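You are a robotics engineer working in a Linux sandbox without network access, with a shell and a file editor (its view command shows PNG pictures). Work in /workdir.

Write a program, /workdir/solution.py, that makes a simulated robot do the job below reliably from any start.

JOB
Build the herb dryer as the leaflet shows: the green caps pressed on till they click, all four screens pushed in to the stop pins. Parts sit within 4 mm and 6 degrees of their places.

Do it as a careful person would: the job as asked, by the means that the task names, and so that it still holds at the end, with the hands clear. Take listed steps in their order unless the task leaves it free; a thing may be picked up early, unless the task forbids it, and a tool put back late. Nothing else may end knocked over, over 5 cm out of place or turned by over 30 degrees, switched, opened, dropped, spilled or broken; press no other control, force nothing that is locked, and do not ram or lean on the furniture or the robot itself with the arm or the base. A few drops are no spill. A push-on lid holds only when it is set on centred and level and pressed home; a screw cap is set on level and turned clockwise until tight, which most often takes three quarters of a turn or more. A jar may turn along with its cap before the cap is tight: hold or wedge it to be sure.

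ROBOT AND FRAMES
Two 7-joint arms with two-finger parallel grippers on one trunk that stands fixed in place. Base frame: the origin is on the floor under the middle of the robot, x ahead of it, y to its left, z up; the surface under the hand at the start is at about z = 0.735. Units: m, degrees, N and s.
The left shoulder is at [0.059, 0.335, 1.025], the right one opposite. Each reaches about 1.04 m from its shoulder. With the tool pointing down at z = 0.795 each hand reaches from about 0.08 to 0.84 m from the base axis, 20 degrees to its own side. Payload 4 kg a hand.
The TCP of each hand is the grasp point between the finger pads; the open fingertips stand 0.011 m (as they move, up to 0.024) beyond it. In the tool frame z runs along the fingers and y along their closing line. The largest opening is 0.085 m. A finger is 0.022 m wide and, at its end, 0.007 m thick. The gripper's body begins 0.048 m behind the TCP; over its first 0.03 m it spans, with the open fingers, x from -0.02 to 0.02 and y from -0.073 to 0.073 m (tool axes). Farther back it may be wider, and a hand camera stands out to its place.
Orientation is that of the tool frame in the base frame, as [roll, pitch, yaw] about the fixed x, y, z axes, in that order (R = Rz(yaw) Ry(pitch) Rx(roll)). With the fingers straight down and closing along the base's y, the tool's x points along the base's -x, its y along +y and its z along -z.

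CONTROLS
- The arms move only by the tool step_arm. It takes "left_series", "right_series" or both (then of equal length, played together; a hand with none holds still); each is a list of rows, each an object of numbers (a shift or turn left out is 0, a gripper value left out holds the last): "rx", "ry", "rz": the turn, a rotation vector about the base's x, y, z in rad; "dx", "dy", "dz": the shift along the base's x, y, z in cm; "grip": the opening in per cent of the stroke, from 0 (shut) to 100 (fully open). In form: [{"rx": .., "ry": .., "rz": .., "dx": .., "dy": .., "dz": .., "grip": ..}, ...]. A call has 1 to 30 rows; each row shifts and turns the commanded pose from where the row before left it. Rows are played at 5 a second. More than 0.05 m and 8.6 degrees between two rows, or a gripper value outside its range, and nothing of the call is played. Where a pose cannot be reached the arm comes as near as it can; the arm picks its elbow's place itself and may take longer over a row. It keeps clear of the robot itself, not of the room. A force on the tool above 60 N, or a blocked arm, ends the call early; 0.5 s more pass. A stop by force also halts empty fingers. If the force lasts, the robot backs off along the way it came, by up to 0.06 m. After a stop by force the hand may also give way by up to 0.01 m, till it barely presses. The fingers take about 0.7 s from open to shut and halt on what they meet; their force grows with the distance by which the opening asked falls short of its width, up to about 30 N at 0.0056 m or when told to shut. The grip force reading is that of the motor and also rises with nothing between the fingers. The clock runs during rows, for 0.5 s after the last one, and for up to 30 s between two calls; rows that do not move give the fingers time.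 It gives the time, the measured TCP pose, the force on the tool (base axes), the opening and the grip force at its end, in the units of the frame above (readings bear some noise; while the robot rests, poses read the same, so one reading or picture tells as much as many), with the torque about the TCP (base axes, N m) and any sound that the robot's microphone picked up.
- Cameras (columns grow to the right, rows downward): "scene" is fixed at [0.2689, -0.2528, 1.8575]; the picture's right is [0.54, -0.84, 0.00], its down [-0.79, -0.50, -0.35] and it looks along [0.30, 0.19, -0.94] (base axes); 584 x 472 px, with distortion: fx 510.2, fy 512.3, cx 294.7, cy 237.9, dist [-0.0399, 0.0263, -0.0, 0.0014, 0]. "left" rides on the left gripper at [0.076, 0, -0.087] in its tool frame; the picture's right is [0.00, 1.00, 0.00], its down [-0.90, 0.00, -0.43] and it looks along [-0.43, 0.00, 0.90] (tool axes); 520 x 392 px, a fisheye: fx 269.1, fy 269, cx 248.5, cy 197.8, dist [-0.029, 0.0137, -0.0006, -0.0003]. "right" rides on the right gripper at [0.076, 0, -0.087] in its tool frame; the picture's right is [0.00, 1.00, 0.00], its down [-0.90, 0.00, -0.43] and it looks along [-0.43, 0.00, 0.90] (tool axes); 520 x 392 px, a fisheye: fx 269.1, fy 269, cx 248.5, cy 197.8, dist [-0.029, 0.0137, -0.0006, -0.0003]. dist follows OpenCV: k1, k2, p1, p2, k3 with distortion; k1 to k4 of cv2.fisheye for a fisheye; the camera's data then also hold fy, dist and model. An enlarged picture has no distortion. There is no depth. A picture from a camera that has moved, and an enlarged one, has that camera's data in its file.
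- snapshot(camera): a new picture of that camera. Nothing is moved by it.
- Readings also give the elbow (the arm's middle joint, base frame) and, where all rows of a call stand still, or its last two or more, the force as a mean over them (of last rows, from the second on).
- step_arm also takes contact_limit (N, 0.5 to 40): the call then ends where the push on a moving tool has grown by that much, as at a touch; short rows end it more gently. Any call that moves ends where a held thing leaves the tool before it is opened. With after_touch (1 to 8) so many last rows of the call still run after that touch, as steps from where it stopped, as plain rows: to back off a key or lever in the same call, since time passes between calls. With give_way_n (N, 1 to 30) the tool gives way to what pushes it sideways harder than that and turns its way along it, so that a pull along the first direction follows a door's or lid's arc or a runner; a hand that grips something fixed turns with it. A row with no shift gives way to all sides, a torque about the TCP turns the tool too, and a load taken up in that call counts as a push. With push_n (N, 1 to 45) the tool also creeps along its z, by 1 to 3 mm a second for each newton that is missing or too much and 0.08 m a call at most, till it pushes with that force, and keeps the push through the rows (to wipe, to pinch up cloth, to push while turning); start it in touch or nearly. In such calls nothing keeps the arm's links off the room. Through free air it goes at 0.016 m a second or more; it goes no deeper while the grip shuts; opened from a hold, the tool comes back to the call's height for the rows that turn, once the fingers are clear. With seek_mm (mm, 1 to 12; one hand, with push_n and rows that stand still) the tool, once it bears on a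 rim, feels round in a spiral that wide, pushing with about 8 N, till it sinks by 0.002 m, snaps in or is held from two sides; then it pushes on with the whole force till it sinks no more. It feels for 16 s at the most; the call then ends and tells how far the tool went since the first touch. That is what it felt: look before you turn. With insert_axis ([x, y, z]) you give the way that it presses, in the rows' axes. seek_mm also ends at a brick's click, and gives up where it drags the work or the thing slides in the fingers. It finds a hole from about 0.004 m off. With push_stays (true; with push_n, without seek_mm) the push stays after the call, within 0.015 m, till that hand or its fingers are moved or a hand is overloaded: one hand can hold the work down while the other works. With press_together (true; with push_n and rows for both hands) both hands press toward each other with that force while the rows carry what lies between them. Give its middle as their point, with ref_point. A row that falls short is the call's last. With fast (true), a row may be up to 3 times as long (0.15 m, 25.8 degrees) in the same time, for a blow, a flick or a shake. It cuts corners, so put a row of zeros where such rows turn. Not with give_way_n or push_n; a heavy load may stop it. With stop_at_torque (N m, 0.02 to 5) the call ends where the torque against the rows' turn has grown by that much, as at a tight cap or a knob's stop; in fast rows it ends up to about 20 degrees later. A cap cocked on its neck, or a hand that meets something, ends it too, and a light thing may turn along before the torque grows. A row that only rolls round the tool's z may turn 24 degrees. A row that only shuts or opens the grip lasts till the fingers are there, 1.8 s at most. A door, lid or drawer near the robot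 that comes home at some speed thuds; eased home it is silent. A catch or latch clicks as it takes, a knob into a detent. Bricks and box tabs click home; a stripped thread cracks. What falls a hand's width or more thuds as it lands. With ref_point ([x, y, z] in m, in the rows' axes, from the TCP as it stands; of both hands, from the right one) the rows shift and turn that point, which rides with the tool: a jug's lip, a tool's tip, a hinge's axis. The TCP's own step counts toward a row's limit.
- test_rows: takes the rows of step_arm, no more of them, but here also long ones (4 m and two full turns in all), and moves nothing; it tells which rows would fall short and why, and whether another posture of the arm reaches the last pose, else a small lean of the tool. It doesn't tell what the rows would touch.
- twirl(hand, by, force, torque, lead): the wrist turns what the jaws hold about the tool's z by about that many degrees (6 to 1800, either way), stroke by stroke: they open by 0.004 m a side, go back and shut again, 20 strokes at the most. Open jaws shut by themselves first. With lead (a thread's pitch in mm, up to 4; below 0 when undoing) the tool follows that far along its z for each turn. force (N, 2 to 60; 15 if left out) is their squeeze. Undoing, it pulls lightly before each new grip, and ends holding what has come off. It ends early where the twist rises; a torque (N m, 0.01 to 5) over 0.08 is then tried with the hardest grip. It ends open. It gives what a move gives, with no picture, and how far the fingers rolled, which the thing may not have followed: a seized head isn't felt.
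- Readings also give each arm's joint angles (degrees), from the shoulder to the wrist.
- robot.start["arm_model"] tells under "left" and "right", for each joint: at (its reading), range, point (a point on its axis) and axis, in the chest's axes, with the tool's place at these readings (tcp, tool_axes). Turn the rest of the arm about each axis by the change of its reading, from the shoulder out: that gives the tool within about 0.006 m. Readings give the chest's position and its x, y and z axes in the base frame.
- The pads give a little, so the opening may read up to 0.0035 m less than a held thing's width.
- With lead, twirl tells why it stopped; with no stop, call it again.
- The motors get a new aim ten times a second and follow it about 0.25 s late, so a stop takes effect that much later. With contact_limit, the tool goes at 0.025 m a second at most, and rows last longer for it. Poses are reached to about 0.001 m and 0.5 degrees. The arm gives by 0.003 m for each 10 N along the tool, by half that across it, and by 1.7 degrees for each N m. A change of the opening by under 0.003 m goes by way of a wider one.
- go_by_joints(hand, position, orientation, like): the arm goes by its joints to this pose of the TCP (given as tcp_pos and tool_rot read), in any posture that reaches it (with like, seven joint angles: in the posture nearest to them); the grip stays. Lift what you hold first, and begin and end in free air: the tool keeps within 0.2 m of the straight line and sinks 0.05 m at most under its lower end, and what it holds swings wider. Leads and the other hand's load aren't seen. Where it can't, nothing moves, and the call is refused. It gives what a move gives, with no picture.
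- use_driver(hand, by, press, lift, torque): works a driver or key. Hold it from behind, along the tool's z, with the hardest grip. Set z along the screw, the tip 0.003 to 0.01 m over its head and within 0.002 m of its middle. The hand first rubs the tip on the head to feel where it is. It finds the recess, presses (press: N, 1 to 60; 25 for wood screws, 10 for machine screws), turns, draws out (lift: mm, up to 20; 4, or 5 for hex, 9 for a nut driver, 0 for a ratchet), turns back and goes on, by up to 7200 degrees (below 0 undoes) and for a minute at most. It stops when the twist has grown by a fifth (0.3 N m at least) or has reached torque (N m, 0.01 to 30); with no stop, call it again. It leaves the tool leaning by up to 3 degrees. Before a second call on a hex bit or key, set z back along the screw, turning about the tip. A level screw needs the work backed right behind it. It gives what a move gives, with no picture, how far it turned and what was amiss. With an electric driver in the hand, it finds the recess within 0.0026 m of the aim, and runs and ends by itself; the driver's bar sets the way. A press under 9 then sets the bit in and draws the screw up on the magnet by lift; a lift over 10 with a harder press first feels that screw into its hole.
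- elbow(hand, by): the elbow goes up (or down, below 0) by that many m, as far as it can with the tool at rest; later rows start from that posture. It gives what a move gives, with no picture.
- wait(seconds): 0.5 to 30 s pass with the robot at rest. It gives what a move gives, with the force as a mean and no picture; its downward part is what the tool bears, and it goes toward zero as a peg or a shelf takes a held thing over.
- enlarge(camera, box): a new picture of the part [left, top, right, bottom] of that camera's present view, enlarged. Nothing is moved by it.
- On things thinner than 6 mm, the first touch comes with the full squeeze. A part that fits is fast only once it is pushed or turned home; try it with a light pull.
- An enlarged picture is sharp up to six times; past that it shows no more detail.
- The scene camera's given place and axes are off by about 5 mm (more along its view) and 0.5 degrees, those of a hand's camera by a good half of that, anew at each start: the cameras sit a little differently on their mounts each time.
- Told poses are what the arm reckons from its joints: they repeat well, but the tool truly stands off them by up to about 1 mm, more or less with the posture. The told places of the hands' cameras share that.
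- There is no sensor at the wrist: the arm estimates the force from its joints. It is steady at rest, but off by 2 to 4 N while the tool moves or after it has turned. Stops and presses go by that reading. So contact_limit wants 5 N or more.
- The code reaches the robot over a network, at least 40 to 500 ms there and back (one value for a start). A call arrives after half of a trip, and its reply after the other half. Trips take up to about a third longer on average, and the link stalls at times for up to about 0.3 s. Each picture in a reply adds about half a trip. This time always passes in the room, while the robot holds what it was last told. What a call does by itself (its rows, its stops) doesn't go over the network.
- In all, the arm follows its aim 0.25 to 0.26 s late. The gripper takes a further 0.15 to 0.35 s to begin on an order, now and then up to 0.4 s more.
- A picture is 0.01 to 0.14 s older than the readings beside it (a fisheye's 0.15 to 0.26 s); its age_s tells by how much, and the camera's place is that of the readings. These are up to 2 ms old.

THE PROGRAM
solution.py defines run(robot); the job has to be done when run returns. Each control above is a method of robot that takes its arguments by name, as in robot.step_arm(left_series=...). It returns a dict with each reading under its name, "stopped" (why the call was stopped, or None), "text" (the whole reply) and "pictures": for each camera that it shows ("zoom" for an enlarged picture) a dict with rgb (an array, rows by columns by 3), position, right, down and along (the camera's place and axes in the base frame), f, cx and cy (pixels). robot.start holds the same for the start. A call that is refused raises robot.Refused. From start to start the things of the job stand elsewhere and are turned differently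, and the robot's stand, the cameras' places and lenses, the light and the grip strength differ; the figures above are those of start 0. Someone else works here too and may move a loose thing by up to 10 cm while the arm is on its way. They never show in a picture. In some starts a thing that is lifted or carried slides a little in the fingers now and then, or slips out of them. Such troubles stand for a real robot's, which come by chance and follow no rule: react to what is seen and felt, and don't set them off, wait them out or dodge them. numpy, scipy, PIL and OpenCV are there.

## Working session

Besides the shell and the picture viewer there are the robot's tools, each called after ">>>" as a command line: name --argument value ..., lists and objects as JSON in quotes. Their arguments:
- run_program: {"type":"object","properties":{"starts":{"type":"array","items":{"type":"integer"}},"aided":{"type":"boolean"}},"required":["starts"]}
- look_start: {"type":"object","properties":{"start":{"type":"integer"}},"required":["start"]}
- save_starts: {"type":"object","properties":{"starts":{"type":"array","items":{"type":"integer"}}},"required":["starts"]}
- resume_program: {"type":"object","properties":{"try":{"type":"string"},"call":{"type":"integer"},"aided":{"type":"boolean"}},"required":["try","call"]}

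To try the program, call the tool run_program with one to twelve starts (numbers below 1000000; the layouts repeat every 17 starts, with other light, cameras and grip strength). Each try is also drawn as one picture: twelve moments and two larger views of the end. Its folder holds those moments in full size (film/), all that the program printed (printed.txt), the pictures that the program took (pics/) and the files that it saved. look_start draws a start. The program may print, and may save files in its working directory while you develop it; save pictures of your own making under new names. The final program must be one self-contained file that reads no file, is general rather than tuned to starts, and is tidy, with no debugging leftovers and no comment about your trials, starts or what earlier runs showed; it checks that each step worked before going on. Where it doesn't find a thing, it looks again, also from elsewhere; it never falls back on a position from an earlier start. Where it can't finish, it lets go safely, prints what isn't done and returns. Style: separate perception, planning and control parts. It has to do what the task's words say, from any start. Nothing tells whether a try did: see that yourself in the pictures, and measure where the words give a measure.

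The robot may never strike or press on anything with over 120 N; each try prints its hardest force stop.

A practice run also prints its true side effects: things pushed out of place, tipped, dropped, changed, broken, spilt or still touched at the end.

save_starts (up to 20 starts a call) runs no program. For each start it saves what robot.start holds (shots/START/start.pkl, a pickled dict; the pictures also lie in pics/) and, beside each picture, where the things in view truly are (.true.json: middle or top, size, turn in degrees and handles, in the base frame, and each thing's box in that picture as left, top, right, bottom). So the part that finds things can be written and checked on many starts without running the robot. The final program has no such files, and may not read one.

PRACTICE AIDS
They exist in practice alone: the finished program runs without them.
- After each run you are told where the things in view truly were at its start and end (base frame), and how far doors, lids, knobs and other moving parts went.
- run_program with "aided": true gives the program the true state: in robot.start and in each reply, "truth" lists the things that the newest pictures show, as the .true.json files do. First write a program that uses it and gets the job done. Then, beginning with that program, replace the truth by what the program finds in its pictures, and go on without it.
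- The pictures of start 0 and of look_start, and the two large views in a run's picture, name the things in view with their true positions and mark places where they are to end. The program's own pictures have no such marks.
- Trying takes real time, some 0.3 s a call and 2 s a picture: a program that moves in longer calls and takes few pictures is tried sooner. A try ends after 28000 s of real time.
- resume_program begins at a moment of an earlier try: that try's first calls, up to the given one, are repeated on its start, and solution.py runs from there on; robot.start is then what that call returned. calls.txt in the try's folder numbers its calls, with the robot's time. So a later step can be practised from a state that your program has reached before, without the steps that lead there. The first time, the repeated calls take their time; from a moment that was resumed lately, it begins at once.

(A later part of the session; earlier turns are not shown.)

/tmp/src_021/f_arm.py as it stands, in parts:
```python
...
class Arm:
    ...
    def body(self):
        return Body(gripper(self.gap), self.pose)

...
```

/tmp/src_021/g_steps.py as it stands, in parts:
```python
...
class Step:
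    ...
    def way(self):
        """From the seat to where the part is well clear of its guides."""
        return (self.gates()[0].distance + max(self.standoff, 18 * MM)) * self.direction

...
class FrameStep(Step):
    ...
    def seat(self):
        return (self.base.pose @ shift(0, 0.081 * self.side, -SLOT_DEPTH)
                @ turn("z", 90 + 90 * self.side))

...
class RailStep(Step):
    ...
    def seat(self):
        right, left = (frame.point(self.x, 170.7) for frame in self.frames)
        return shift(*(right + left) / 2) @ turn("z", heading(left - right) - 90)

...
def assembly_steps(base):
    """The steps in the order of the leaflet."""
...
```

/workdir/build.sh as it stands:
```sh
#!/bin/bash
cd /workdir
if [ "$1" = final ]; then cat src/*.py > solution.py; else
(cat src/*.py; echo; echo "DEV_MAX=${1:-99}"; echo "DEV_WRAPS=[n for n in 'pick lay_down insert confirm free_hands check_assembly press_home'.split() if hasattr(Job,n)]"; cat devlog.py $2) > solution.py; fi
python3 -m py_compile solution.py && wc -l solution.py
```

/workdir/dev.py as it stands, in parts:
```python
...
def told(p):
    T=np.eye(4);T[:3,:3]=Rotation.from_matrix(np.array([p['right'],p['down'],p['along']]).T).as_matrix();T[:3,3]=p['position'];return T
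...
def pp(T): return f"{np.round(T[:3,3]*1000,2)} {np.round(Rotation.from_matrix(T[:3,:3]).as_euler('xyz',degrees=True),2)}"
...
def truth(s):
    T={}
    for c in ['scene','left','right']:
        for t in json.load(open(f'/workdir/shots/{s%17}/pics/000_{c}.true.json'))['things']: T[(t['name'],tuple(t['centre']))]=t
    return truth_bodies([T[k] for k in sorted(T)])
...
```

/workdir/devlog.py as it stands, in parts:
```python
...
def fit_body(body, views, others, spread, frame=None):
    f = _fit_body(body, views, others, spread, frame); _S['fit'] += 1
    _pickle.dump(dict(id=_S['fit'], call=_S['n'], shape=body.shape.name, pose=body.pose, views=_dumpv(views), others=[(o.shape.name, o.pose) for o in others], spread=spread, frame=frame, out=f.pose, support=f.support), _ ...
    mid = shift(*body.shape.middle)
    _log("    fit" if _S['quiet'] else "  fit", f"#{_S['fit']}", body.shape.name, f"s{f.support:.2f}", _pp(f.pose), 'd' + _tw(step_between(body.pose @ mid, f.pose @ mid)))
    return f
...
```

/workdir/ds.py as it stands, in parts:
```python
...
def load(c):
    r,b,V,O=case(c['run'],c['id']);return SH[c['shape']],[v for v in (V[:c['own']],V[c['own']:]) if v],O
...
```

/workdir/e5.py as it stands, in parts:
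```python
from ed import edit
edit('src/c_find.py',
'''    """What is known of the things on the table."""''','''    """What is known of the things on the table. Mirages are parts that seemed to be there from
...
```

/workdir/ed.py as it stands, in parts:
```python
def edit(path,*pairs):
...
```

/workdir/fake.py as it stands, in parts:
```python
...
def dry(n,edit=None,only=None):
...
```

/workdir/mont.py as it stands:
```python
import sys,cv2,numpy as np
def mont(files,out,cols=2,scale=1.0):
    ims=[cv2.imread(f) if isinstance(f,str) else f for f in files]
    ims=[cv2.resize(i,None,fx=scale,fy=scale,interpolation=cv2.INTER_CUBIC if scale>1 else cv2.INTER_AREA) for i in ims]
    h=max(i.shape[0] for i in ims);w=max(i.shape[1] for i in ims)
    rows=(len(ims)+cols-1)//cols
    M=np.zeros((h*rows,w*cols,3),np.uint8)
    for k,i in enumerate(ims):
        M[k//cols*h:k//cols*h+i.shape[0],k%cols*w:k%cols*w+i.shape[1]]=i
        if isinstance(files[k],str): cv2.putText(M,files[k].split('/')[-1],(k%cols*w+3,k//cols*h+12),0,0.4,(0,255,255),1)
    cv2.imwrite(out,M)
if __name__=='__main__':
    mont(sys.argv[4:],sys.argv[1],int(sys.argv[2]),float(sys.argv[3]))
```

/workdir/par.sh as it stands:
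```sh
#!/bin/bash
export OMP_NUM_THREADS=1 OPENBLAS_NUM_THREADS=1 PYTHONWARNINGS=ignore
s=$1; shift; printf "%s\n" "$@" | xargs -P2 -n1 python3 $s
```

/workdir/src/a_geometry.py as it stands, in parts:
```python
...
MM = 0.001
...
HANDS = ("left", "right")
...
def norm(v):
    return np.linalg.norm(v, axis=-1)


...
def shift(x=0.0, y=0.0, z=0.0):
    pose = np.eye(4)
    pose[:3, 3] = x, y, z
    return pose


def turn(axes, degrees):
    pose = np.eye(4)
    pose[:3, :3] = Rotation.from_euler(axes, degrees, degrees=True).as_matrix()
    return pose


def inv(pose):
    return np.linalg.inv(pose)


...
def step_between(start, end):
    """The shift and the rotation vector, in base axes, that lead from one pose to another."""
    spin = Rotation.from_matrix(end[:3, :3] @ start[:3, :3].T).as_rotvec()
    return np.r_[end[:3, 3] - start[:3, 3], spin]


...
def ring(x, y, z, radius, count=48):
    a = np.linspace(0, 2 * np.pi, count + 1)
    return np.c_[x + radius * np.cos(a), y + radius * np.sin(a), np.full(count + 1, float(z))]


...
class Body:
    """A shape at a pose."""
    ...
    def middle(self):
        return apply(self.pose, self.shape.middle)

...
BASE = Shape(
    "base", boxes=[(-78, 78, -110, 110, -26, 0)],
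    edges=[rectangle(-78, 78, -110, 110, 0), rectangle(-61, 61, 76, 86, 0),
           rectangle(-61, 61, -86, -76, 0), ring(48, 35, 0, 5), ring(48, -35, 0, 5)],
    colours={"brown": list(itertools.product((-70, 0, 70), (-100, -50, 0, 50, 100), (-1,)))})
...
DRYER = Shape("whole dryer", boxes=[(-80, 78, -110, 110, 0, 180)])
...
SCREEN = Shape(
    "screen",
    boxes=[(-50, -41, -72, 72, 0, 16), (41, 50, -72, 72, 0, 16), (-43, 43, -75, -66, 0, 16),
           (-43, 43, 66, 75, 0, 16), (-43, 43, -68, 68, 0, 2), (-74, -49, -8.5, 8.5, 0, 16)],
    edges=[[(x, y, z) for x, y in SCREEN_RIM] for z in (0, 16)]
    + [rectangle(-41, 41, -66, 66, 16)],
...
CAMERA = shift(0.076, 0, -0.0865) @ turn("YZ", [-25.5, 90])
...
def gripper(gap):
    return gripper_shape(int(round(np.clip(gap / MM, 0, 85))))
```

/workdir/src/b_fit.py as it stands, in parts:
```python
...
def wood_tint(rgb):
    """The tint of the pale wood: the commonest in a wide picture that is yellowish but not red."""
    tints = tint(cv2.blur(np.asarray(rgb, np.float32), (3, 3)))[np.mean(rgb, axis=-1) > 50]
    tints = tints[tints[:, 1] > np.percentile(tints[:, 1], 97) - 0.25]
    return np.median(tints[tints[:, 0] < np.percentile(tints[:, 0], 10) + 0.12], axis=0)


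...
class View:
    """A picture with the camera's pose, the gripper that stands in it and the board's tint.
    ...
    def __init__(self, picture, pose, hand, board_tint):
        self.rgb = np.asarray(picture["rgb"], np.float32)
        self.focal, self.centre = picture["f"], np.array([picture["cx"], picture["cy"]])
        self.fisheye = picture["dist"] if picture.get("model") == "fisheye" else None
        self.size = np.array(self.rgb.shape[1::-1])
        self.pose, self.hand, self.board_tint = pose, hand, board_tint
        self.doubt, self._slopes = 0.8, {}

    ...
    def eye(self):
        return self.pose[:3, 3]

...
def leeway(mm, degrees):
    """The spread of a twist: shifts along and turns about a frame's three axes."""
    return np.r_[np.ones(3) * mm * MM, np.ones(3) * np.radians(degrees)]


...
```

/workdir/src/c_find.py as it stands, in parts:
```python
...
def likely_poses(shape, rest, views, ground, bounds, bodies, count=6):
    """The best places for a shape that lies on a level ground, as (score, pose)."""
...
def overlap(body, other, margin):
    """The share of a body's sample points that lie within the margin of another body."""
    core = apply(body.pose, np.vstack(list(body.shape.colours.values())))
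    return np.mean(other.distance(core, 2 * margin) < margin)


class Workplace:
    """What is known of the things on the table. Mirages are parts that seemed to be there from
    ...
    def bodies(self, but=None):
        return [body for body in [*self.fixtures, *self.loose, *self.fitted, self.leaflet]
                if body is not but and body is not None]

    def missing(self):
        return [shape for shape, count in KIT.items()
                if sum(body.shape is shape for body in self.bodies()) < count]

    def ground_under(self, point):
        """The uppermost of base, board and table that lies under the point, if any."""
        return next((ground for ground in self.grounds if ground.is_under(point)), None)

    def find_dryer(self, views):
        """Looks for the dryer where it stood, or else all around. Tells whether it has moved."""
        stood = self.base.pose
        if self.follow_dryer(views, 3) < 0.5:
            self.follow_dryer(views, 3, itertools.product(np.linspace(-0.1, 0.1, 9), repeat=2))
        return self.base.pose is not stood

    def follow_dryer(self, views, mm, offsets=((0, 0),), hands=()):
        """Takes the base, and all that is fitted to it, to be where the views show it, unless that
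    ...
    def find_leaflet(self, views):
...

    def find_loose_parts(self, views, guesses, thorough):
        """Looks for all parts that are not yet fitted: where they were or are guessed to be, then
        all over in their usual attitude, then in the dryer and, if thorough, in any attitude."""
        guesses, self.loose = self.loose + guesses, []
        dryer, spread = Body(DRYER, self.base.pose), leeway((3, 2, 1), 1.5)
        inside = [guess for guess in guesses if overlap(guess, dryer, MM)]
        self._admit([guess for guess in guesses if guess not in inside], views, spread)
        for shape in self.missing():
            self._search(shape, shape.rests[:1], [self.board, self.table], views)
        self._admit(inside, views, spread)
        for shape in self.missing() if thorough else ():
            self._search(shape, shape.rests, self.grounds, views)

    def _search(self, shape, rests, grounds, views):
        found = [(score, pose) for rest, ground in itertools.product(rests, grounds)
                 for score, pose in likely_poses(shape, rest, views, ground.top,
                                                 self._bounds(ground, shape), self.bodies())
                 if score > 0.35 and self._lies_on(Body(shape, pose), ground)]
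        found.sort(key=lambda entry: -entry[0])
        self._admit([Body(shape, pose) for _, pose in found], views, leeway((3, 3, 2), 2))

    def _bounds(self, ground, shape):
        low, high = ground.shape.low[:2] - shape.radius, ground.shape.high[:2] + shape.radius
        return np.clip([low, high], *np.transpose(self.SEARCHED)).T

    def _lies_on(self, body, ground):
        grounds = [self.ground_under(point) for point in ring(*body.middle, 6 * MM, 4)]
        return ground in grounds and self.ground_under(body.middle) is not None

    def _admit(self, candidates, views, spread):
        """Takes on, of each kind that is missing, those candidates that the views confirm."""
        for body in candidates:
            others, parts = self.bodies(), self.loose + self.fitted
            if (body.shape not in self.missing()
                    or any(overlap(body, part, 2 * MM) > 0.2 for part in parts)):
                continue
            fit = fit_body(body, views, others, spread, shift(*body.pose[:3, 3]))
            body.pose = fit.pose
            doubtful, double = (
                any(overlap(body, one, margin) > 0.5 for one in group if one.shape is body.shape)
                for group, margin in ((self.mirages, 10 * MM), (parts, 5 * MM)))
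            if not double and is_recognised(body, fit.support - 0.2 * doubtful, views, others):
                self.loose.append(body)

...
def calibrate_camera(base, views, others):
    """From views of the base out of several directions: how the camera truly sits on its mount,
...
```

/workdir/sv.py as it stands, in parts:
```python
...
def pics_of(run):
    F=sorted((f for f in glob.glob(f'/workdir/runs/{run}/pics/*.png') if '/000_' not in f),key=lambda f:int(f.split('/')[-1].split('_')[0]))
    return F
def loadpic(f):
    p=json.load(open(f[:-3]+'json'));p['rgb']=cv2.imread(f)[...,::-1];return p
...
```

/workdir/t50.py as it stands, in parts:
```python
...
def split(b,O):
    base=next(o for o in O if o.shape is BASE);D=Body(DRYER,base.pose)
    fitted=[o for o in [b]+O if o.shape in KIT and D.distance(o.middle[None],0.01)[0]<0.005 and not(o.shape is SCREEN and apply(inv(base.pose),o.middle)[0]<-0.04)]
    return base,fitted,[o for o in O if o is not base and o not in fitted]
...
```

```bash
cd /workdir && cat > t52.py <<'E'
from sv import *
import dev
for run in sys.argv[1:]:
    n=int(run.split('start')[1]);F=pics_of(run);k=next(i for i,f in enumerate(F) if 'zoom' not in f)
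    if k!=8: print(run,'k',k);continue
    bt={h:wood_tint(cv2.imread(f'/workdir/runs/{run}/pics/000_{h}.png')[...,::-1]) for h in HANDS}
    base=truth(n)[0]
    for dz,dw in ((0,0),(0,-0.5),(-0.5,-0.5)):
        out=[]
        def mk(p,T,h,d):
            v=View(p,T,Body(gripper(0.085),told(p)@inv(CAMERA)),bt[h]);v.centre=v.centre+d;return v
        if dw==dz:
            res={}
            for h,fs in zip(HANDS,(F[:4],F[4:8])):
                cost=[];ls=dev.least_squares
                def spy(*a,**k): r=ls(*a,**k);cost.append(r.cost);return r
                dev.least_squares=spy
                res[h]=calibrate_camera(base,[mk(p,told(p),h,dz) for p in map(loadpic,fs)],Workplace(base.pose).loose)+(cost[0],)
                dev.least_squares=ls
        for f in F[k:k+4]:
            h='left' if 'left' in f else 'right';m,b,c=res[h];p=loadpic(f)
            v=mk(p,told(p)@m,h,dw)
            if abs(v.eye[1]-b[1,3])>0.3: continue
            ft=fit_body(Body(BASE,b),[v],[],leeway((3,3,0.05),(0.05,0.05,1)));e=step_between(b,ft.pose)
            out.append(f"{h} cost{c:.1f} berr{np.round((b-base.pose)[:3,3]*1e3,1)} s{ft.support:.2f}({e[0]*1e3:.1f} {e[1]*1e3:.1f})")
        print(run,dz,dw,' | '.join(out),flush=True)
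E
./par.sh t52.py 021_start5{1,2,3,4,5,6,7,8} | sort -s -k1,1
```

```text
021_start51 0 0 right cost12.6 berr[ 0.6 -0.1 -0.4] s0.96(-1.5 -1.0) | right cost12.6 berr[ 0.6 -0.1 -0.4] s0.91(0.3 -1.8)
021_start51 0 -0.5 right cost12.6 berr[ 0.6 -0.1 -0.4] s0.96(-0.2 -1.4) | right cost12.6 berr[ 0.6 -0.1 -0.4] s0.92(1.2 -0.8)
021_start51 -0.5 -0.5 right cost11.6 berr[ 0.6 -0.1 -0.4] s0.96(-0.9 -1.1) | right cost11.6 berr[ 0.6 -0.1 -0.4] s0.91(0.6 -1.4)
021_start52 0 0 right cost7.5 berr[-0.3 -0.1 -0.7] s0.83(-1.3 -1.8) | left cost5.6 berr[ 1.  -0.6 -1. ] s0.95(0.1 -0.2)
021_start52 0 -0.5 right cost7.5 berr[-0.3 -0.1 -0.7] s0.83(-0.2 -0.9) | left cost5.6 berr[ 1.  -0.6 -1. ] s0.95(1.0 0.5)
021_start52 -0.5 -0.5 right cost6.5 berr[-0.3 -0.1 -0.8] s0.83(-1.0 -1.3) | left cost5.0 berr[ 1.  -0.6 -1.1] s0.95(0.5 0.1)
021_start53 0 0 right cost19.2 berr[-0.8  0.4 -1.1] s0.89(-1.9 -1.2) | left cost25.7 berr[-1.4 -0.  -0.4] s0.91(-0.3 -2.9)
021_start53 0 -0.5 right cost19.2 berr[-0.8  0.4 -1.1] s0.89(-0.7 -0.8) | left cost25.7 berr[-1.4 -0.  -0.4] s0.92(0.7 -2.1)
021_start53 -0.5 -0.5 right cost18.4 berr[-0.8  0.4 -1.2] s0.89(-1.4 -1.0) | left cost26.1 berr[-1.4 -0.  -0.4] s0.92(0.1 -2.5)
021_start54 0 0 right cost13.1 berr[ 0.5 -0.6 -0.7] s0.81(-0.4 -0.4) | right cost13.1 berr[ 0.5 -0.6 -0.7] s0.91(-1.5 -0.5)
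021_start54 0 -0.5 right cost13.1 berr[ 0.5 -0.6 -0.7] s0.83(0.6 0.4) | right cost13.1 berr[ 0.5 -0.6 -0.7] s0.91(-0.6 0.4)
021_start54 -0.5 -0.5 right cost12.9 berr[ 0.5 -0.6 -0.6] s0.82(0.2 0.1) | right cost12.9 berr[ 0.5 -0.6 -0.6] s0.92(-1.2 -0.1)
021_start55 0 0 right cost6.1 berr[-0.4 -0.7 -0.9] s0.96(-1.1 0.6) | right cost6.1 berr[-0.4 -0.7 -0.9] s0.83(-1.4 -1.1)
021_start55 0 -0.5 right cost6.1 berr[-0.4 -0.7 -0.9] s0.96(0.1 0.2) | right cost6.1 berr[-0.4 -0.7 -0.9] s0.84(-0.5 -0.2)
021_start55 -0.5 -0.5 right cost5.2 berr[-0.4 -0.8 -0.9] s0.96(-0.5 0.5) | right cost5.2 berr[-0.4 -0.8 -0.9] s0.83(-1.2 -0.7)
021_start56 k 10
021_start57 0 0 right cost13.9 berr[-0.1 -0.3 -1.3] s0.88(-0.7 -1.8) | left cost8.1 berr[-0.6  0.1 -0.3] s0.97(-0.0 -0.6)
021_start57 0 -0.5 right cost13.9 berr[-0.1 -0.3 -1.3] s0.88(0.2 -0.9) | left cost8.1 berr[-0.6  0.1 -0.3] s0.97(0.9 0.2)
021_start57 -0.5 -0.5 right cost14.1 berr[-0.1 -0.2 -1.3] s0.88(-0.4 -1.4) | left cost8.6 berr[-0.6  0.1 -0.3] s0.97(0.3 -0.2)
021_start58 0 0 right cost8.3 berr[ 0.2  0.9 -1. ] s0.97(-1.9 0.6) | right cost8.3 berr[ 0.2  0.9 -1. ] s0.90(-1.2 -0.7)
021_start58 0 -0.5 right cost8.3 berr[ 0.2  0.9 -1. ] s0.97(-0.6 0.2) | right cost8.3 berr[ 0.2  0.9 -1. ] s0.90(-0.3 0.3)
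021_start58 -0.5 -0.5 right cost7.8 berr[ 0.2  0.9 -1. ] s0.97(-1.2 0.5) | right cost7.8 berr[ 0.2  0.9 -1. ] s0.90(-1.0 -0.2)
```

```bash
cd /workdir && python3 - <<'E'
from ed import edit
edit('src/b_fit.py','''        self.focal, self.centre = picture["f"], np.array([picture["cx"], picture["cy"]])
''','''        self.focal, self.centre = picture["f"], np.array([picture["cx"], picture["cy"]]) - 0.5
''')
edit('src/c_find.py','if self.follow_dryer(views, 3) < 0.5:','if self.follow_dryer(views, 3) < (0.52 if self.fitted else 0.68):')
E
cat runs/021_start54/printed.txt; ls runs/021_start54/pics/*.png | sed 's/.*\///' | sort -n | grep -v zoom | tr '\n' ' '; cat runs/021_start56/printed.txt;ls runs/021_start56/pics/*.png | sed 's/.*\///' | sort -n | tail -40 | tr '\n' ' '; ls t4*.py
```

```text
screen 2: the screen left the fingers
screen 4: the screen left the fingers
screen 4: no screen that fits is in sight
screen 4: no screen that fits is in sight
screen 4: no screen that fits is in sight
screen 4: no screen that fits is in sight
screen 4: no screen that fits is in sight
screen 4: no screen that fits is in sight
Stopped because the screen 4 could not be fitted. Not done: screen 4.
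000_left.png 000_right.png 000_scene.png 054_right.png 058_right.png 068_right.png 077_left.png 788_left.png 791_left.png 799_right.png 806_right.png 992_right.png 995_right.png 1002_right.png 1010_left.png 1014_left.png 1018_left.png 1022_left.png 1028_right.png 1033_right.png 1037_right.png 1040_right.png 1047_right.png 1056_left.png 1060_left.png 1063_left.png 1067_left.png 1073_right.png 1078_right.png 1082_right.png 1085_right.png 1093_right.png 1100_left.png 1104_left.png 1107_left.png 1111_left.png 1117_right.png 1122_right.png 1126_right.png 1129_right.png 1137_right.png 1144_left.png 1148_left.png 1151_left.png 1155_left.png 1161_right.png 1166_right.png 1171_right.png 1174_right.png 1181_right.png 1188_left.png 1192_left.png 1195_left.png 1199_left.png 1205_right.png 1210_right.png 1215_right.png 1218_right.png 1226_right.png 1233_left.png 1237_left.png 1240_left.png 1244_left.png 1250_right.png 1255_right.png right cap of the rear rail: the green cap is not where it was
left cap of the rear rail: the green cap is not where it was
left cap of the rear rail: the green cap is not where it was
left cap of the rear rail: the green cap is not where it was
left cap of the rear rail: the green cap is not where it was
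left cap of the rear rail: the green cap is not where it was
left cap of the rear rail: the green cap is not where it was
left cap of the rear rail: the green cap is not where it was
Stopped because the left cap of the rear rail could not be fitted. Not done: left cap of the rear rail, right stop pin, left stop pin, screen 1, screen 2, screen 3, screen 4.
636_right.png 639_right.png 646_zoom.png 649_zoom.png 653_zoom.png 658_left.png 661_left.png 669_right.png 672_right.png 679_zoom.png 682_zoom.png 687_zoom.png 693_left.png 696_left.png 703_right.png 706_right.png 713_zoom.png 716_zoom.png 722_zoom.png 727_left.png 730_left.png 737_right.png 740_right.png 747_zoom.png 750_zoom.png 756_zoom.png 761_left.png 764_left.png 771_right.png 774_right.png 781_zoom.png 784_zoom.png 790_zoom.png 795_left.png 798_left.png 805_right.png 808_right.png 815_zoom.png 818_zoom.png 824_zoom.png t4.py
t40.py
t41.py
t42.py
t43.py
t44.py
t45.py
```

```bash
cd /workdir && cat t45.py; P=runs/021_start54/pics; python3 mont.py /tmp/o.png 2 1.2 $P/1010_left.png $P/1022_left.png $P/995_right.png $P/992_right.png
```

```text
"""first-survey margins"""
from sv import *
import dev
adm=Workplace._admit;lp=dev.likely_poses;rec=dev.is_recognised
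def one(run):
    base,V=survey_views(run);Bs=truth(int(run.split('start')[1]))[1:];w=Workplace(base);S={};L=[];t=time.time()
    def true(b): return next((x for x in Bs if x.shape is b.shape and norm((x.middle-b.middle)[:2])<0.009 and (b.shape is not SCREEN or x.is_near(b.pose,15,10))),None)
    def lp2(shape,*a):
        r=lp(shape,*a)
        for s,p in r:
            if (x:=true(Body(shape,p))): S[x]=max(S.get(x,0),s)
        return r
    def rec2(b,s,v,o):
        r=rec(b,s,v,o);L.append((b.shape.name.split()[-1],bool(true(b)),s,colour_match(b,v,o),r));return r
    dev.likely_poses=lp2;dev.is_recognised=rec2
    w.find_leaflet(V);w.find_loose_parts(V,[],False)
    found={true(b) for b in w.loose}
    print(run,f'{time.time()-t:.0f}s','' if w.leaflet else 'NOLEAF','MISS',[(x.shape.name,round(float(S.get(x,0)),2)) for x in Bs if x not in found],'MIRAGE',[b.shape.name for b in w.loose if not true(b)],'minscore',{sh.name[-4:]:round(float(min(S.get(x,0) for x in Bs if x.shape is sh)),2) for sh in (SCREEN,RAIL,CAP)},
      ' '.join(f"{n}{'+' if k else '-'}({s:.2f},{c:.2f})" for n,k,s,c,r in L if (k and s+0.5*c<1.03) or (not k and s+0.5*c>0.65)),flush=True)
R=all_runs()
for a in sys.argv[1:]:
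    for run in ([a] if 'start' in a else R[int(a)::2]):
        try: one(run)
        except AssertionError: pass
```

View /tmp/o.png

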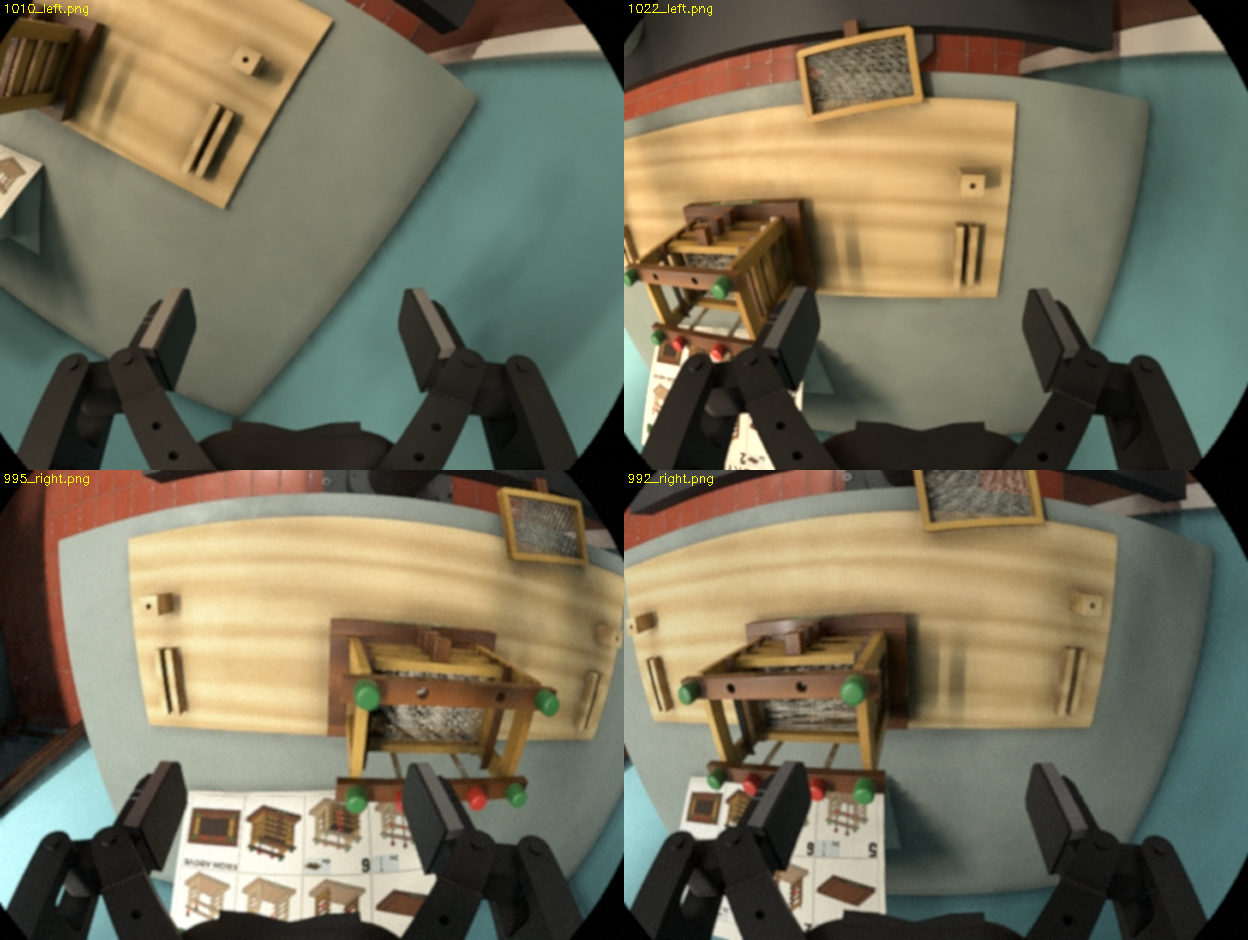

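```bash
cd /workdir && pkill -f t45.py; python3 - <<'E'
from ed import edit
edit('src/c_find.py',('    def find_loose_parts','    def _admit'),'''    def find_loose_parts(self, views, guesses, thorough):
        """Looks for all parts that are not yet fitted: where they were or are guessed to be, then
        all over in their usual attitude, then in the dryer and, if thorough, lying in any way."""
        guesses, self.loose = self.loose + guesses, []
        dryer, spread = Body(DRYER, self.base.pose), leeway((3, 2, 1), 1.5)
        inside = [guess for guess in guesses if overlap(guess, dryer, MM)]
        self._admit([guess for guess in guesses if guess not in inside], views, spread)
        for shape in self.missing():
            self._search(shape, shape.rests[:1], [self.board, self.table], views)
        self._admit(inside, views, spread)
        for shape in self.missing() if thorough else ():
            self._search(shape, shape.rests, self.grounds, views, overhanging=True)

    def _search(self, shape, rests, grounds, views, overhanging=False):
        found = [(self._lies_on(Body(shape, pose), ground), score, Body(shape, pose))
                 for rest, ground in itertools.product(rests, grounds)
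                 for score, pose in likely_poses(shape, rest, views, ground.top,
                                                 self._bounds(ground, shape), self.bodies())
                 if score > 0.35 and any(map(ground.is_under, Body(shape, pose).corners))]
        found.sort(key=lambda entry: entry[:2], reverse=True)
        self._admit([body for lies_on, _, body in found if lies_on or overhanging], views,
                    leeway((3, 3, 2), 2))

    def _bounds(self, ground, shape):
        low, high = ground.shape.low[:2] - shape.radius, ground.shape.high[:2] + shape.radius
        return np.clip([low, high], *np.transpose(self.SEARCHED)).T

    def _lies_on(self, body, ground):
        grounds = [self.ground_under(point) for point in ring(*body.middle, 6 * MM, 4)]
        return ground in grounds and self.ground_under(body.middle) is not None

''')
E
sed -n '/^class Fake/,$p' fake.py | head -80
```

```text
class Fake:
    class Refused(Exception): pass
    def __init__(s,n):
        s.start=start(n);s.clock=0;s.pics=0;s.swings=0
        s.K={h:Kinematics(s.start['arm_model'][h],np.array(s.start['chest position'])) for h in HANDS}
        s.q={h:np.array(s.start[h+'_joint angles']) for h in HANDS};s.gap={h:0.085 for h in HANDS};s.width=0
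    def reply(s):
        r={'stopped':None,'text':'','clock':s.clock}
        for h in HANDS:
            T=s.K[h].forward(s.q[h])[0]
            r.update({h+'_tcp_pos':T[:3,3],h+'_tool_rot':Rotation.from_matrix(T[:3,:3]).as_euler('xyz',degrees=True),h+'_joint angles':s.q[h],h+'_finger_gap':s.gap[h],h+'_contact_force':[0,0,0]})
        return r
    def wait(s,seconds): s.clock+=seconds+0.3;return s.reply()
    def go_by_joints(s,hand,position,orientation,like):
        s.swings+=1;s.clock+=np.abs(s.q[hand]-like).max()/20+1.2;s.q[hand]=np.array(like);return s.reply()
    def step_arm(s,left_series=None,right_series=None,**kw):
        h='left' if left_series else 'right';s.clock+=0.8
        for r in left_series or right_series:
            s.clock+=0.2
            if 'grip' in r: s.gap[h]=max(r['grip']*0.00085,s.width if r['grip']==0 else 0);continue
            if not r: continue
            T=stepped(s.K[h].forward(s.q[h])[0],np.array([r[k] for k in('dx','dy','dz','rx','ry','rz')])/[100,100,100,1,1,1])
            for it in range(2):
                F=s.K[h].forward(s.q[h]+0.01*np.eye(8,7))[0];J=np.c_[F[:7,:3,3]-F[7,:3,3],Rotation.from_matrix(F[:7,:3,:3]@F[7,:3,:3].T).as_rotvec()].T/0.01
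                s.q[h]=s.q[h]+np.linalg.pinv(J)@step_between(F[7],T)
        return s.reply()
    def snapshot(s,camera): s.pics+=1;return {'text':'','pictures':{camera:s.pic(camera)}}
    def enlarge(s,camera,box): s.pics+=1;return {'text':'','pictures':{'zoom':s.pic(camera)}}
    def pic(s,h):
        C=s.K[h].forward(s.q[h])[0]@CAMERA
        return dict(s.start['pictures'][h],position=C[:3,3],right=C[:3,0],down=C[:3,1],along=C[:3,2])
def describe(part,m):
    a=m.pick.pose@m.grasp.pose;b=m.place.pose@m.grasp.pose
    t=lambda T:f"{angle_between(T[:3,2],-UP):.0f}{'^' if T[2,0]>0.05 else 'v' if T[2,0]<-0.05 else ''}"
    return f"{part.shape.name.split()[-1][:3]}:{m.arm.hand[0]}{t(a)}>{t(b)},{m.grasp.span:.0f},c{m.cost:.0f}"
def dry(n,edit=None,only=None):
    Bs=truth(n);robot=Fake(n);out=[];t0=time.time()
    if edit: edit(Bs)
    try: leaf=pickle.load(open(f'/tmp/leaf{n}.pkl','rb'))
    except Exception:
        w=Workplace(Bs[0].pose);dev.fit_body=REAL['fit'];REAL['leaf'](w,start_views(n));leaf=w.leaflet and w.leaflet.pose;pickle.dump(leaf,open(f'/tmp/leaf{n}.pkl','wb'))
    if leaf is None: out.append('NOLEAF')
    dev.find_base=lambda *a:Bs[0].pose
    dev.calibrate_camera=lambda *a:(LEVEL,Bs[0].pose)
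    dev.fit_body=lambda b,*a,**k:Fit(b.pose,1.0,np.diag(a[2]**2))
    dev.colour_match=dev.mouth_evidence=lambda *a:1.0
    Workplace.measure_loose=lambda *a:True
    kinds=dict(zip(sorted([b for b in Bs if b.shape is CAP],key=lambda b:b.pose[1,3]),(1,-1,1,-1)))
    def ins(s,arm,step,reach):
        p=arm.load;w=REAL['ins'](s,arm,step,reach);arm.slide_to(arm.tool_for(step.seat()))
        if p.shape is CAP and kinds[p]*step.side*step.rail.x>0: arm.sounds.append('snap')
        return w
    def pw(s,arm,step,reach):
        w=REAL['pw'](s,arm,step,reach);c=np.vstack([step.surroundings(g,0.006) for g in step.gates()]);e=[(a.pose@CAMERA)[:3,3] for a in w]
        hid=np.any([b.hides(c,e[-1]) for b in s.place.bodies(arm.load)+[arm.body]],axis=0).mean()
        out[-1]+=f"|{angle_between(e[0]-c.mean(0),e[-1]-c.mean(0)):.0f}"+(f"h{hid:.1f}" if hid>0.25 else '');return w
    Job.post_watcher=pw
    Job.insert=ins
    def fl(w,v): w.leaflet=None if leaf is None else Body(LEAFLET,leaf)
    def fp(w,v,g,thorough): w.loose=[b for b in Bs[1:] if b not in w.fitted]
    Workplace.find_leaflet=fl;Workplace.find_loose_parts=fp
    def nt(s,part,src,goal):
        t=time.time();m=REAL['nt'](s,part,src,goal);robot.width=m.grasp.width
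        out.append(describe(part,m)+('' if m.station is goal else '*')+(f'({time.time()-t:.0f}s)' if time.time()-t>6 else ''));return m
    def rt(s,arm,goal):
        t=time.time()
        try: r=REAL['rt'](s,arm,goal)
        except Setback:
            o=[arm.other.joints];ends=np.array([arm.joints,goal])
            out.append(f"\n  ROUTE {arm.hand} load {arm.load and arm.load.shape.name} room {s.room(arm,ends,o)} armroom {s.arm_room(arm,ends,o)} {ends.round().tolist()} {[pp(T) for T in arm.kinematics.forward(ends)[0]]}\n");raise
        path=np.vstack([np.linspace(a,b,20) for a,b in zip([arm.joints]+r,r)]);f=s.footing(arm,path);z=arm.kinematics.forward(path)[0][:,2,3].max()
        if f.min()<min(f[0],f[-1],0.1)-0.021: out.append(f'[foot {f.min()*100:.0f}]')
        if z>1.33: out.append(f'[z{z:.2f}{"L" if arm.load else ""}]')
        if time.time()-t>15: out.append(f'[route {len(r)} {time.time()-t:.0f}s]')
        return r
    Planner.next_transfer=nt;Job.ATTEMPTS=2;Planner.route=rt
    dev.print=lambda *a:out.append(' '.join(map(str,a))) if len(a)==1 and not a[0].startswith('Stopped because the r') and 'could not be fitted' not in a[0] else None
    try: run(robot)
    except Exception: traceback.print_exc()
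    print(n,f'clock {robot.clock:.0f} pics {robot.pics} swings {robot.swings} cpu {time.time()-t0:.0f}',*out,flush=True)
```

```bash
cd /workdir && sed -n '1,/^class Fake/p' fake.py; tail -8 fake.py; cat > t53.py <<'E'
from sv import *
import dev
run='021_start54';n=54;F=pics_of(run)
bt={h:wood_tint(cv2.imread(f'/workdir/runs/{run}/pics/000_{h}.png')[...,::-1]) for h in HANDS}
base=truth(n)[0];res={}
def mk(p,T,h): return View(p,T,Body(gripper(0.085),told(p)@inv(CAMERA)),bt[h])
for h,fs in zip(HANDS,(F[:4],F[4:8])): res[h]=calibrate_camera(base,[mk(p,told(p),h) for p in map(loadpic,fs)],Workplace(base.pose).loose)
for names in ('992_right 995_right 1002_right 1010_left 1014_left 1018_left 1022_left 1028_right 1033_right','1037_right 1040_right 1047_right 1056_left 1060_left 1063_left 1067_left 1073_right 1078_right'):
    V=[]
    for t in names.split():
        p=loadpic(f'runs/{run}/pics/{t}.png');h=t.split('_')[1];V.append(mk(p,told(p)@res[h][0],h))
    w=Workplace(base.pose)
    for st in assembly_steps(w.base)[:-1]: st.part=Body(st.shape,st.seat());w.fitted.append(st.part)
    t=time.time();print('moved',w.find_dryer(V),w.follow_dryer(V,3));w.find_leaflet(V);w.find_loose_parts(V,[],True)
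    print([(b.shape.name,pp(b.pose),b.middle) for b in w.loose],time.time()-t)
    if w.loose: pickle.dump(w.loose[0].pose,open('/tmp/p54.pkl','wb'))
E
python3 t53.py
```

```text
"""kinematic dry run of the job with perfect perception: python3 fake.py starts..."""
from dev import *
import sys,dev,traceback
class Fake:
    Planner.next_transfer=nt;Job.ATTEMPTS=2;Planner.route=rt
    dev.print=lambda *a:out.append(' '.join(map(str,a))) if len(a)==1 and not a[0].startswith('Stopped because the r') and 'could not be fitted' not in a[0] else None
    try: run(robot)
    except Exception: traceback.print_exc()
    print(n,f'clock {robot.clock:.0f} pics {robot.pics} swings {robot.swings} cpu {time.time()-t0:.0f}',*out,flush=True)
REAL=dict(fit=fit_body,leaf=Workplace.find_leaflet,nt=Planner.next_transfer,rt=Planner.route,ins=Job.insert,pw=Job.post_watcher)
if __name__=='__main__':
    for n in sys.argv[1:]: dry(int(n))
moved False 0.6293294030950627
[('screen', '[228.01 113.13 742.59] [-0.26 -2.26  8.22]', array([0.2158, 0.1114, 0.7501]))] 93.94878768920898
moved False 0.6183177570093458
[('screen', '[222.42 112.97 736.59] [-1.08  7.21  8.44]', array([0.2116, 0.1115, 0.746 ]))] 97.84486269950867
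```

```bash
cd /workdir && cat > t54.py <<'E'
from fake import *
def e(Bs):
    b=max((b for b in Bs if b.shape is SCREEN),key=lambda b:b.pose[1,3]);b.pose=pickle.load(open('/tmp/p54.pkl','rb'))
    b.pose=shift(0.228,0.113,0.745)@turn('z',8.2)
    print([ (x.shape.name,x.middle.round(3)) for x in Bs if norm(x.middle-b.middle)<0.15])
if sys.argv[1]=='x': dry(3,e)
else: dry(int(sys.argv[1]))
E
timeout 570 ./par.sh t54.py x 2
```

```text
2 clock 1517 pics 293 swings 329 cpu 249 fra:r15v>15v,29,c6|67 fra:l15v>15v,29,c6|56 rai:l30v>30v,15,c11|76 rai:l30>0,16,c13|67 cap:r15v>15v,12,c9|72h0.5 cap:l15v>15v,12,c8|87h0.5 cap:r15v>15v,12,c7|64h0.6 cap:l15v>15v,12,c6|34 pin:r30v>30v,15,c9|71h0.5 pin:l30v>30v,15,c9|57 scr:l30v>30v,18,c9|88 scr:l15^>15^,17,c9|80 scr:l15^>15^,18,c7 [foot 3] [route 3 37s]|80 scr:r30^>30^,18,c10 [foot 2] [route 4 45s]|72 The herb dryer is built.
[('screen', array([0.216, 0.111, 0.753]))]
3 clock 1720 pics 288 swings 366 cpu 317 fra:r15v>15v,29,c4|67 fra:l1>0,26,c5|79 rai:r15v>15v,17,c6|52 rai:r15v>15v,17,c5|44 cap:r0>0,11,c7|95 cap:l15v>15v,12,c9|36 cap:r0>0,12,c6|83 cap:l15v>15v,12,c7|32 pin:r15^>15^,16,c7(7s)|52 pin:l15^>15^,16,c8(16s)|52 scr:r15^>15^,19,c8*(15s) scr:l30v>30v,18,c12 [foot 3] [route 3 16s]|88 scr:l0>0,18,c6*(26s) scr:l30v>30v,18,c8|88 scr:l15^>15^,18,c8 [foot 2] [route 3 32s]|80 scr:l30^>30^,18,c11 [route 3 21s]|81 The herb dryer is built.
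```

```bash
cd /workdir && awk 'length>100{print FILENAME": "FNR}' src/*.py; ./build.sh 99; rm -rf /tmp/src_022; cp -r src /tmp/src_022; df -h /workdir | tail -1
```

```text
2618 solution.py
/dev/vda        252G  8.2G   73G  11% /
```

>>> run_program --starts '[53,56]'

```text
start 53: the program ran to its end; ended at 2167 s after 984 calls; force stops 0; side effects: none; picture: runs/023_start53/film.png
truly, at the start (base frame, m): side frame middle [0.681, 0.349, 0.837], turned -90.0 degrees; top rail middle [0.451, 0.004, 0.745], turned -90.0 degrees; stop pin middle [0.567, 0.357, 0.839], turned -90.0 degrees; side frame middle [0.681, -0.317, 0.837], turned 90.0 degrees; top rail middle [0.496, 0.016, 0.75], turned -90.0 degrees; stop pin middle [0.565, -0.325, 0.839], turned -90.0 degrees; gauze screen middle [0.534, 0.231, 0.752], turned -90.0 degrees; gauze screen middle [0.534, -0.199, 0.752], turned -90.0 degrees; gauze screen middle [0.723, 0.23, 0.752], turned -151.0 degrees; gauze screen middle [0.716, -0.207, 0.752], turned 8.0 degrees; green cap middle [0.668, 0.506, 0.744], turned -170.0 degrees; green cap middle [0.705, -0.374, 0.753], turned -138.0 degrees; green cap middle [0.707, 0.468, 0.744], turned 89.0 degrees; green cap middle [0.622, -0.475, 0.744], turned -94.0 degrees; dryer work board middle [0.611, 0.016, 0.762], turned -90.0 degrees; dryer base middle [0.671, 0.016, 0.757], turned -90.0 degrees
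truly, at the end (base frame, m): side frame middle [0.672, 0.092, 0.845], turned -90.0 degrees; top rail middle [0.624, 0.015, 0.923], turned -90.0 degrees; stop pin middle [0.722, 0.052, 0.85], turned 164.0 degrees; side frame middle [0.672, -0.06, 0.845], turned 90.0 degrees; top rail middle [0.721, 0.016, 0.923], turned -90.0 degrees; stop pin middle [0.722, -0.018, 0.85], turned 30.0 degrees; gauze screen middle [0.656, 0.015, 0.788], turned -90.0 degrees; gauze screen middle [0.656, 0.016, 0.82], turned -90.0 degrees; gauze screen middle [0.656, 0.015, 0.852], turned -90.0 degrees; gauze screen middle [0.656, 0.016, 0.884], turned -91.0 degrees; green cap middle [0.624, 0.096, 0.938], turned 146.0 degrees; green cap middle [0.72, -0.065, 0.938], turned -47.0 degrees; green cap middle [0.72, 0.096, 0.938], turned 90.0 degrees; green cap middle [0.624, -0.065, 0.938], turned -20.0 degrees
The herb dryer is built.
calls 984 clock 2167 real 3070 cpu 583

start 56: the program ran to its end; ended at 2245 s after 1027 calls; force stops 0; side effects: none; picture: runs/023_start56/film.png
truly, at the start (base frame, m): side frame middle [0.531, 0.3, 0.837], turned -90.0 degrees; top rail middle [0.401, -0.034, 0.75], turned -90.0 degrees; stop pin middle [0.417, 0.307, 0.839], turned -90.0 degrees; side frame middle [0.531, -0.367, 0.837], turned 90.0 degrees; top rail middle [0.346, -0.034, 0.75], turned -90.0 degrees; stop pin middle [0.415, -0.375, 0.839], turned -90.0 degrees; gauze screen middle [0.384, 0.181, 0.752], turned -90.0 degrees; gauze screen middle [0.372, -0.244, 0.752], turned -77.0 degrees; gauze screen middle [0.538, 0.181, 0.752], turned -90.0 degrees; gauze screen middle [0.538, -0.249, 0.752], turned -90.0 degrees; green cap middle [0.453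, 0.345, 0.753], turned -127.0 degrees; green cap middle [0.392, -0.447, 0.744], turned 180.0 degrees; green cap middle [0.521, 0.376, 0.744], turned -119.0 degrees; green cap middle [0.616, -0.497, 0.744], turned -50.0 degrees; dryer base middle [0.521, -0.034, 0.757], turned -90.0 degrees; dryer work board middle [0.461, -0.034, 0.762], turned -90.0 degrees
truly, at the end (base frame, m): side frame middle [0.521, 0.042, 0.845], turned -90.0 degrees; top rail middle [0.57, -0.034, 0.923], turned -90.0 degrees; stop pin middle [0.571, 0.002, 0.849], turned -179.0 degrees; side frame middle [0.521, -0.11, 0.845], turned 90.0 degrees; top rail middle [0.473, -0.034, 0.923], turned -90.0 degrees; stop pin middle [0.571, -0.069, 0.849], turned -2.0 degrees; gauze screen middle [0.505, -0.034, 0.788], turned -90.0 degrees; gauze screen middle [0.505, -0.034, 0.82], turned -90.0 degrees; gauze screen middle [0.505, -0.033, 0.884], turned -90.0 degrees; gauze screen middle [0.505, -0.034, 0.852], turned -90.0 degrees; green cap middle [0.473, 0.046, 0.938], turned 97.0 degrees; green cap middle [0.569, -0.114, 0.938], turned -46.0 degrees; green cap middle [0.569, 0.046, 0.938], turned -164.0 degrees; green cap middle [0.473, -0.114, 0.938], turned -34.0 degrees
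right cap of the rear rail: the green cap is not where it was
left cap of the rear rail: the hand met something on its way to the green cap
The herb dryer is built.
calls 1027 clock 2244 real 3179 cpu 571
```

```bash
cd /workdir; cat sm.sh; for r in 023_start53 023_start56; do echo == $r; grep -E "heard|SETBACK|FOLLOW_DRYER ->|PASS_GATE -> False|SNAP_ON ->|CALIBRATE ->|REFUSED" runs/$r/log.txt | cut -c1-170; done
```

```text
#!/bin/bash
# short story of a run
for r in "$@"; do echo "== $r"; grep -E "SETBACK|FIT_PART|NEXT_TRANSFER ->|ENTERED|PASS_GATE|SNAP_ON ->|CHECK_A|leant|sound|hear|REFUSED|CRASH" /workdir/runs/$r/log.txt | python3 -c "
import sys,re
o=''
for l in sys.stdin:
    n=l.split()[0][1:];l=l.split('] ',1)[1].strip()
    if l.startswith('FIT_PART'): o+='\n'+n+' '+''.join(w[0] for w in l.split('===== ')[1].replace('of the ','').split())+':'
    elif l.startswith('NEXT'): w=l.split();o+=' '+w[2][0]+w[3]+' '+w[4][4:]+('*' if 'STAGE' in l else '')
    elif l.startswith('PASS'): o+=' G' if 'True' in l else ' miss' if 'False' in l else ''
    elif 'MEASURE_ENTERED' in l and 'seated=' not in l: pass
    elif 'ENTERED' in l: o+=' '+l.split('seated=')[1][0]+l.split(' off')[1]
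    elif 'SETBACK' in l: o+=' !!'+n+l[10:]
    elif l.startswith('>'): o+=' <'+n+' '+re.sub(r'.*(sound|hear)','',l)[:40].strip()+'>'
    else: o+=' '+l[:60]
print(o.strip())"; done
== 023_start53
[22 59s] CALIBRATE -> left mount (1.1 -1.3 -3.1)(-0.1 -0.2 0.2) base (669.8 16.0 770.1)(-0.0 0.0 -0.3)
[40 101s] CALIBRATE -> right mount (0.2 0.5 -6.0)(-0.1 -0.3 -0.2) base (670.1 16.3 769.0)(-0.0 0.0 0.0)
[58 142s] FOLLOW_DRYER -> 0.85 (669.2 13.2 769.5)(0.0 0.0 -0.1)
[70 180s] FOLLOW_DRYER -> 0.63 (670.2 14.4 769.5)(0.0 0.0 -0.4)
[363 754s]   > r rows5(-0.2 0.1 -6.2) contact_limit=16 (714.6 -63.1 955.7) F(1 0 8) gap18.9 heard: snap
[363 754s] SNAP_ON -> right cap of the rear rail True
[402 828s]   > l rows8(0.1 0.0 -7.1) contact_limit=7.0 (715.7 100.1 957.2) F(-1 -0 4) gap18.9 heard: snap
[402 828s] SNAP_ON -> left cap of the rear rail True
[444 914s]   > r rows8(-0.1 0.0 -7.2) contact_limit=7.0 (619.4 -62.0 955.7) F(-0 -1 4) gap18.9 heard: snap
[444 914s] SNAP_ON -> right cap of the front rail True
[488 999s]   > l rows7(0.0 0.0 -6.9) contact_limit=7.0 (617.9 94.8 957.3) F(-2 -0 4) gap18.9 heard: snap
[488 999s] SNAP_ON -> left cap of the front rail True
[673 1346s] FOLLOW_DRYER -> 0.57 (670.2 14.4 769.5)(0.0 0.0 -0.4)
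[743 1514s] FOLLOW_DRYER -> 0.75 (670.2 14.4 769.5)(0.0 0.0 -0.4)
[796 1661s] FOLLOW_DRYER -> 0.72 (670.2 14.4 769.5)(0.0 0.0 -0.4)
[848 1809s] FOLLOW_DRYER -> 0.57 (672.8 14.2 769.5)(0.0 0.0 -0.2)
[873 1873s] FOLLOW_DRYER -> 0.50 (672.8 14.2 769.5)(0.0 0.0 -0.2)
== 023_start56
[16 40s] CALIBRATE -> left mount (-0.7 -2.8 3.8)(-0.2 0.2 0.2) base (522.5 -34.8 769.2)(-0.0 -0.0 -0.2)
[40 104s] CALIBRATE -> right mount (-2.0 -1.4 7.4)(0.2 -0.5 0.0) base (520.6 -34.0 769.3)(-0.0 -0.0 -0.1)
[58 150s] FOLLOW_DRYER -> 0.75 (521.6 -34.4 769.3)(-0.0 -0.0 -0.1)
[325 687s] SETBACK in pick the green cap is not where it was
[346 735s] FOLLOW_DRYER -> 0.68 (521.6 -34.4 769.3)(-0.0 -0.0 -0.1)
[403 842s] SNAP_ON -> right cap of the rear rail False
[424 884s]   > r rows8(-0.0 0.0 -7.0) contact_limit=7.0 (473.5 -113.9 955.0) F(-1 0 2) gap18.8 heard: snap stopped in row 8 (right hand): the force on the tool changed by
[425 885s] SNAP_ON -> right cap of the front rail True
[473 985s]   > r rows8(-0.1 0.0 -7.1) contact_limit=7.0 (569.4 -132.4 948.4) F(-0 -0 2) gap18.8 heard: snap stopped in row 8 (right hand): the force on the tool changed b
[474 987s] SNAP_ON -> right cap of the rear rail True
[528 1088s] SNAP_ON -> left cap of the rear rail False
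[548 1128s]   > l rows7(0.1 0.0 -7.0) contact_limit=7.0 (469.7 40.7 956.2) F(0 -1 2) gap18.8 heard: snap stopped in row 6 (left hand): the force on the tool changed by as
[549 1130s] SNAP_ON -> left cap of the front rail True
[569 1168s] SETBACK in pick the hand met something on its way to the green cap
[588 1207s] FOLLOW_DRYER -> 0.66 (521.6 -34.4 769.3)(-0.0 -0.0 -0.1)
[626 1287s]   > l rows8(-0.0 0.0 -7.0) contact_limit=7.0 (571.5 46.5 954.7) F(-2 1 6) gap18.8 heard: snap
[626 1287s] SNAP_ON -> left cap of the rear rail True
[812 1654s] FOLLOW_DRYER -> 0.82 (521.6 -34.4 769.3)(-0.0 -0.0 -0.1)
[868 1785s] FOLLOW_DRYER -> 0.76 (521.6 -34.4 769.3)(-0.0 -0.0 -0.1)
[917 1932s] FOLLOW_DRYER -> 0.85 (521.6 -34.4 769.3)(-0.0 -0.0 -0.1)
[972 2079s] FOLLOW_DRYER -> 0.70 (521.6 -34.4 769.3)(-0.0 -0.0 -0.1)
[993 2134s] FOLLOW_DRYER -> 0.67 (522.9 -34.6 769.3)(0.0 0.0 -0.2)
```

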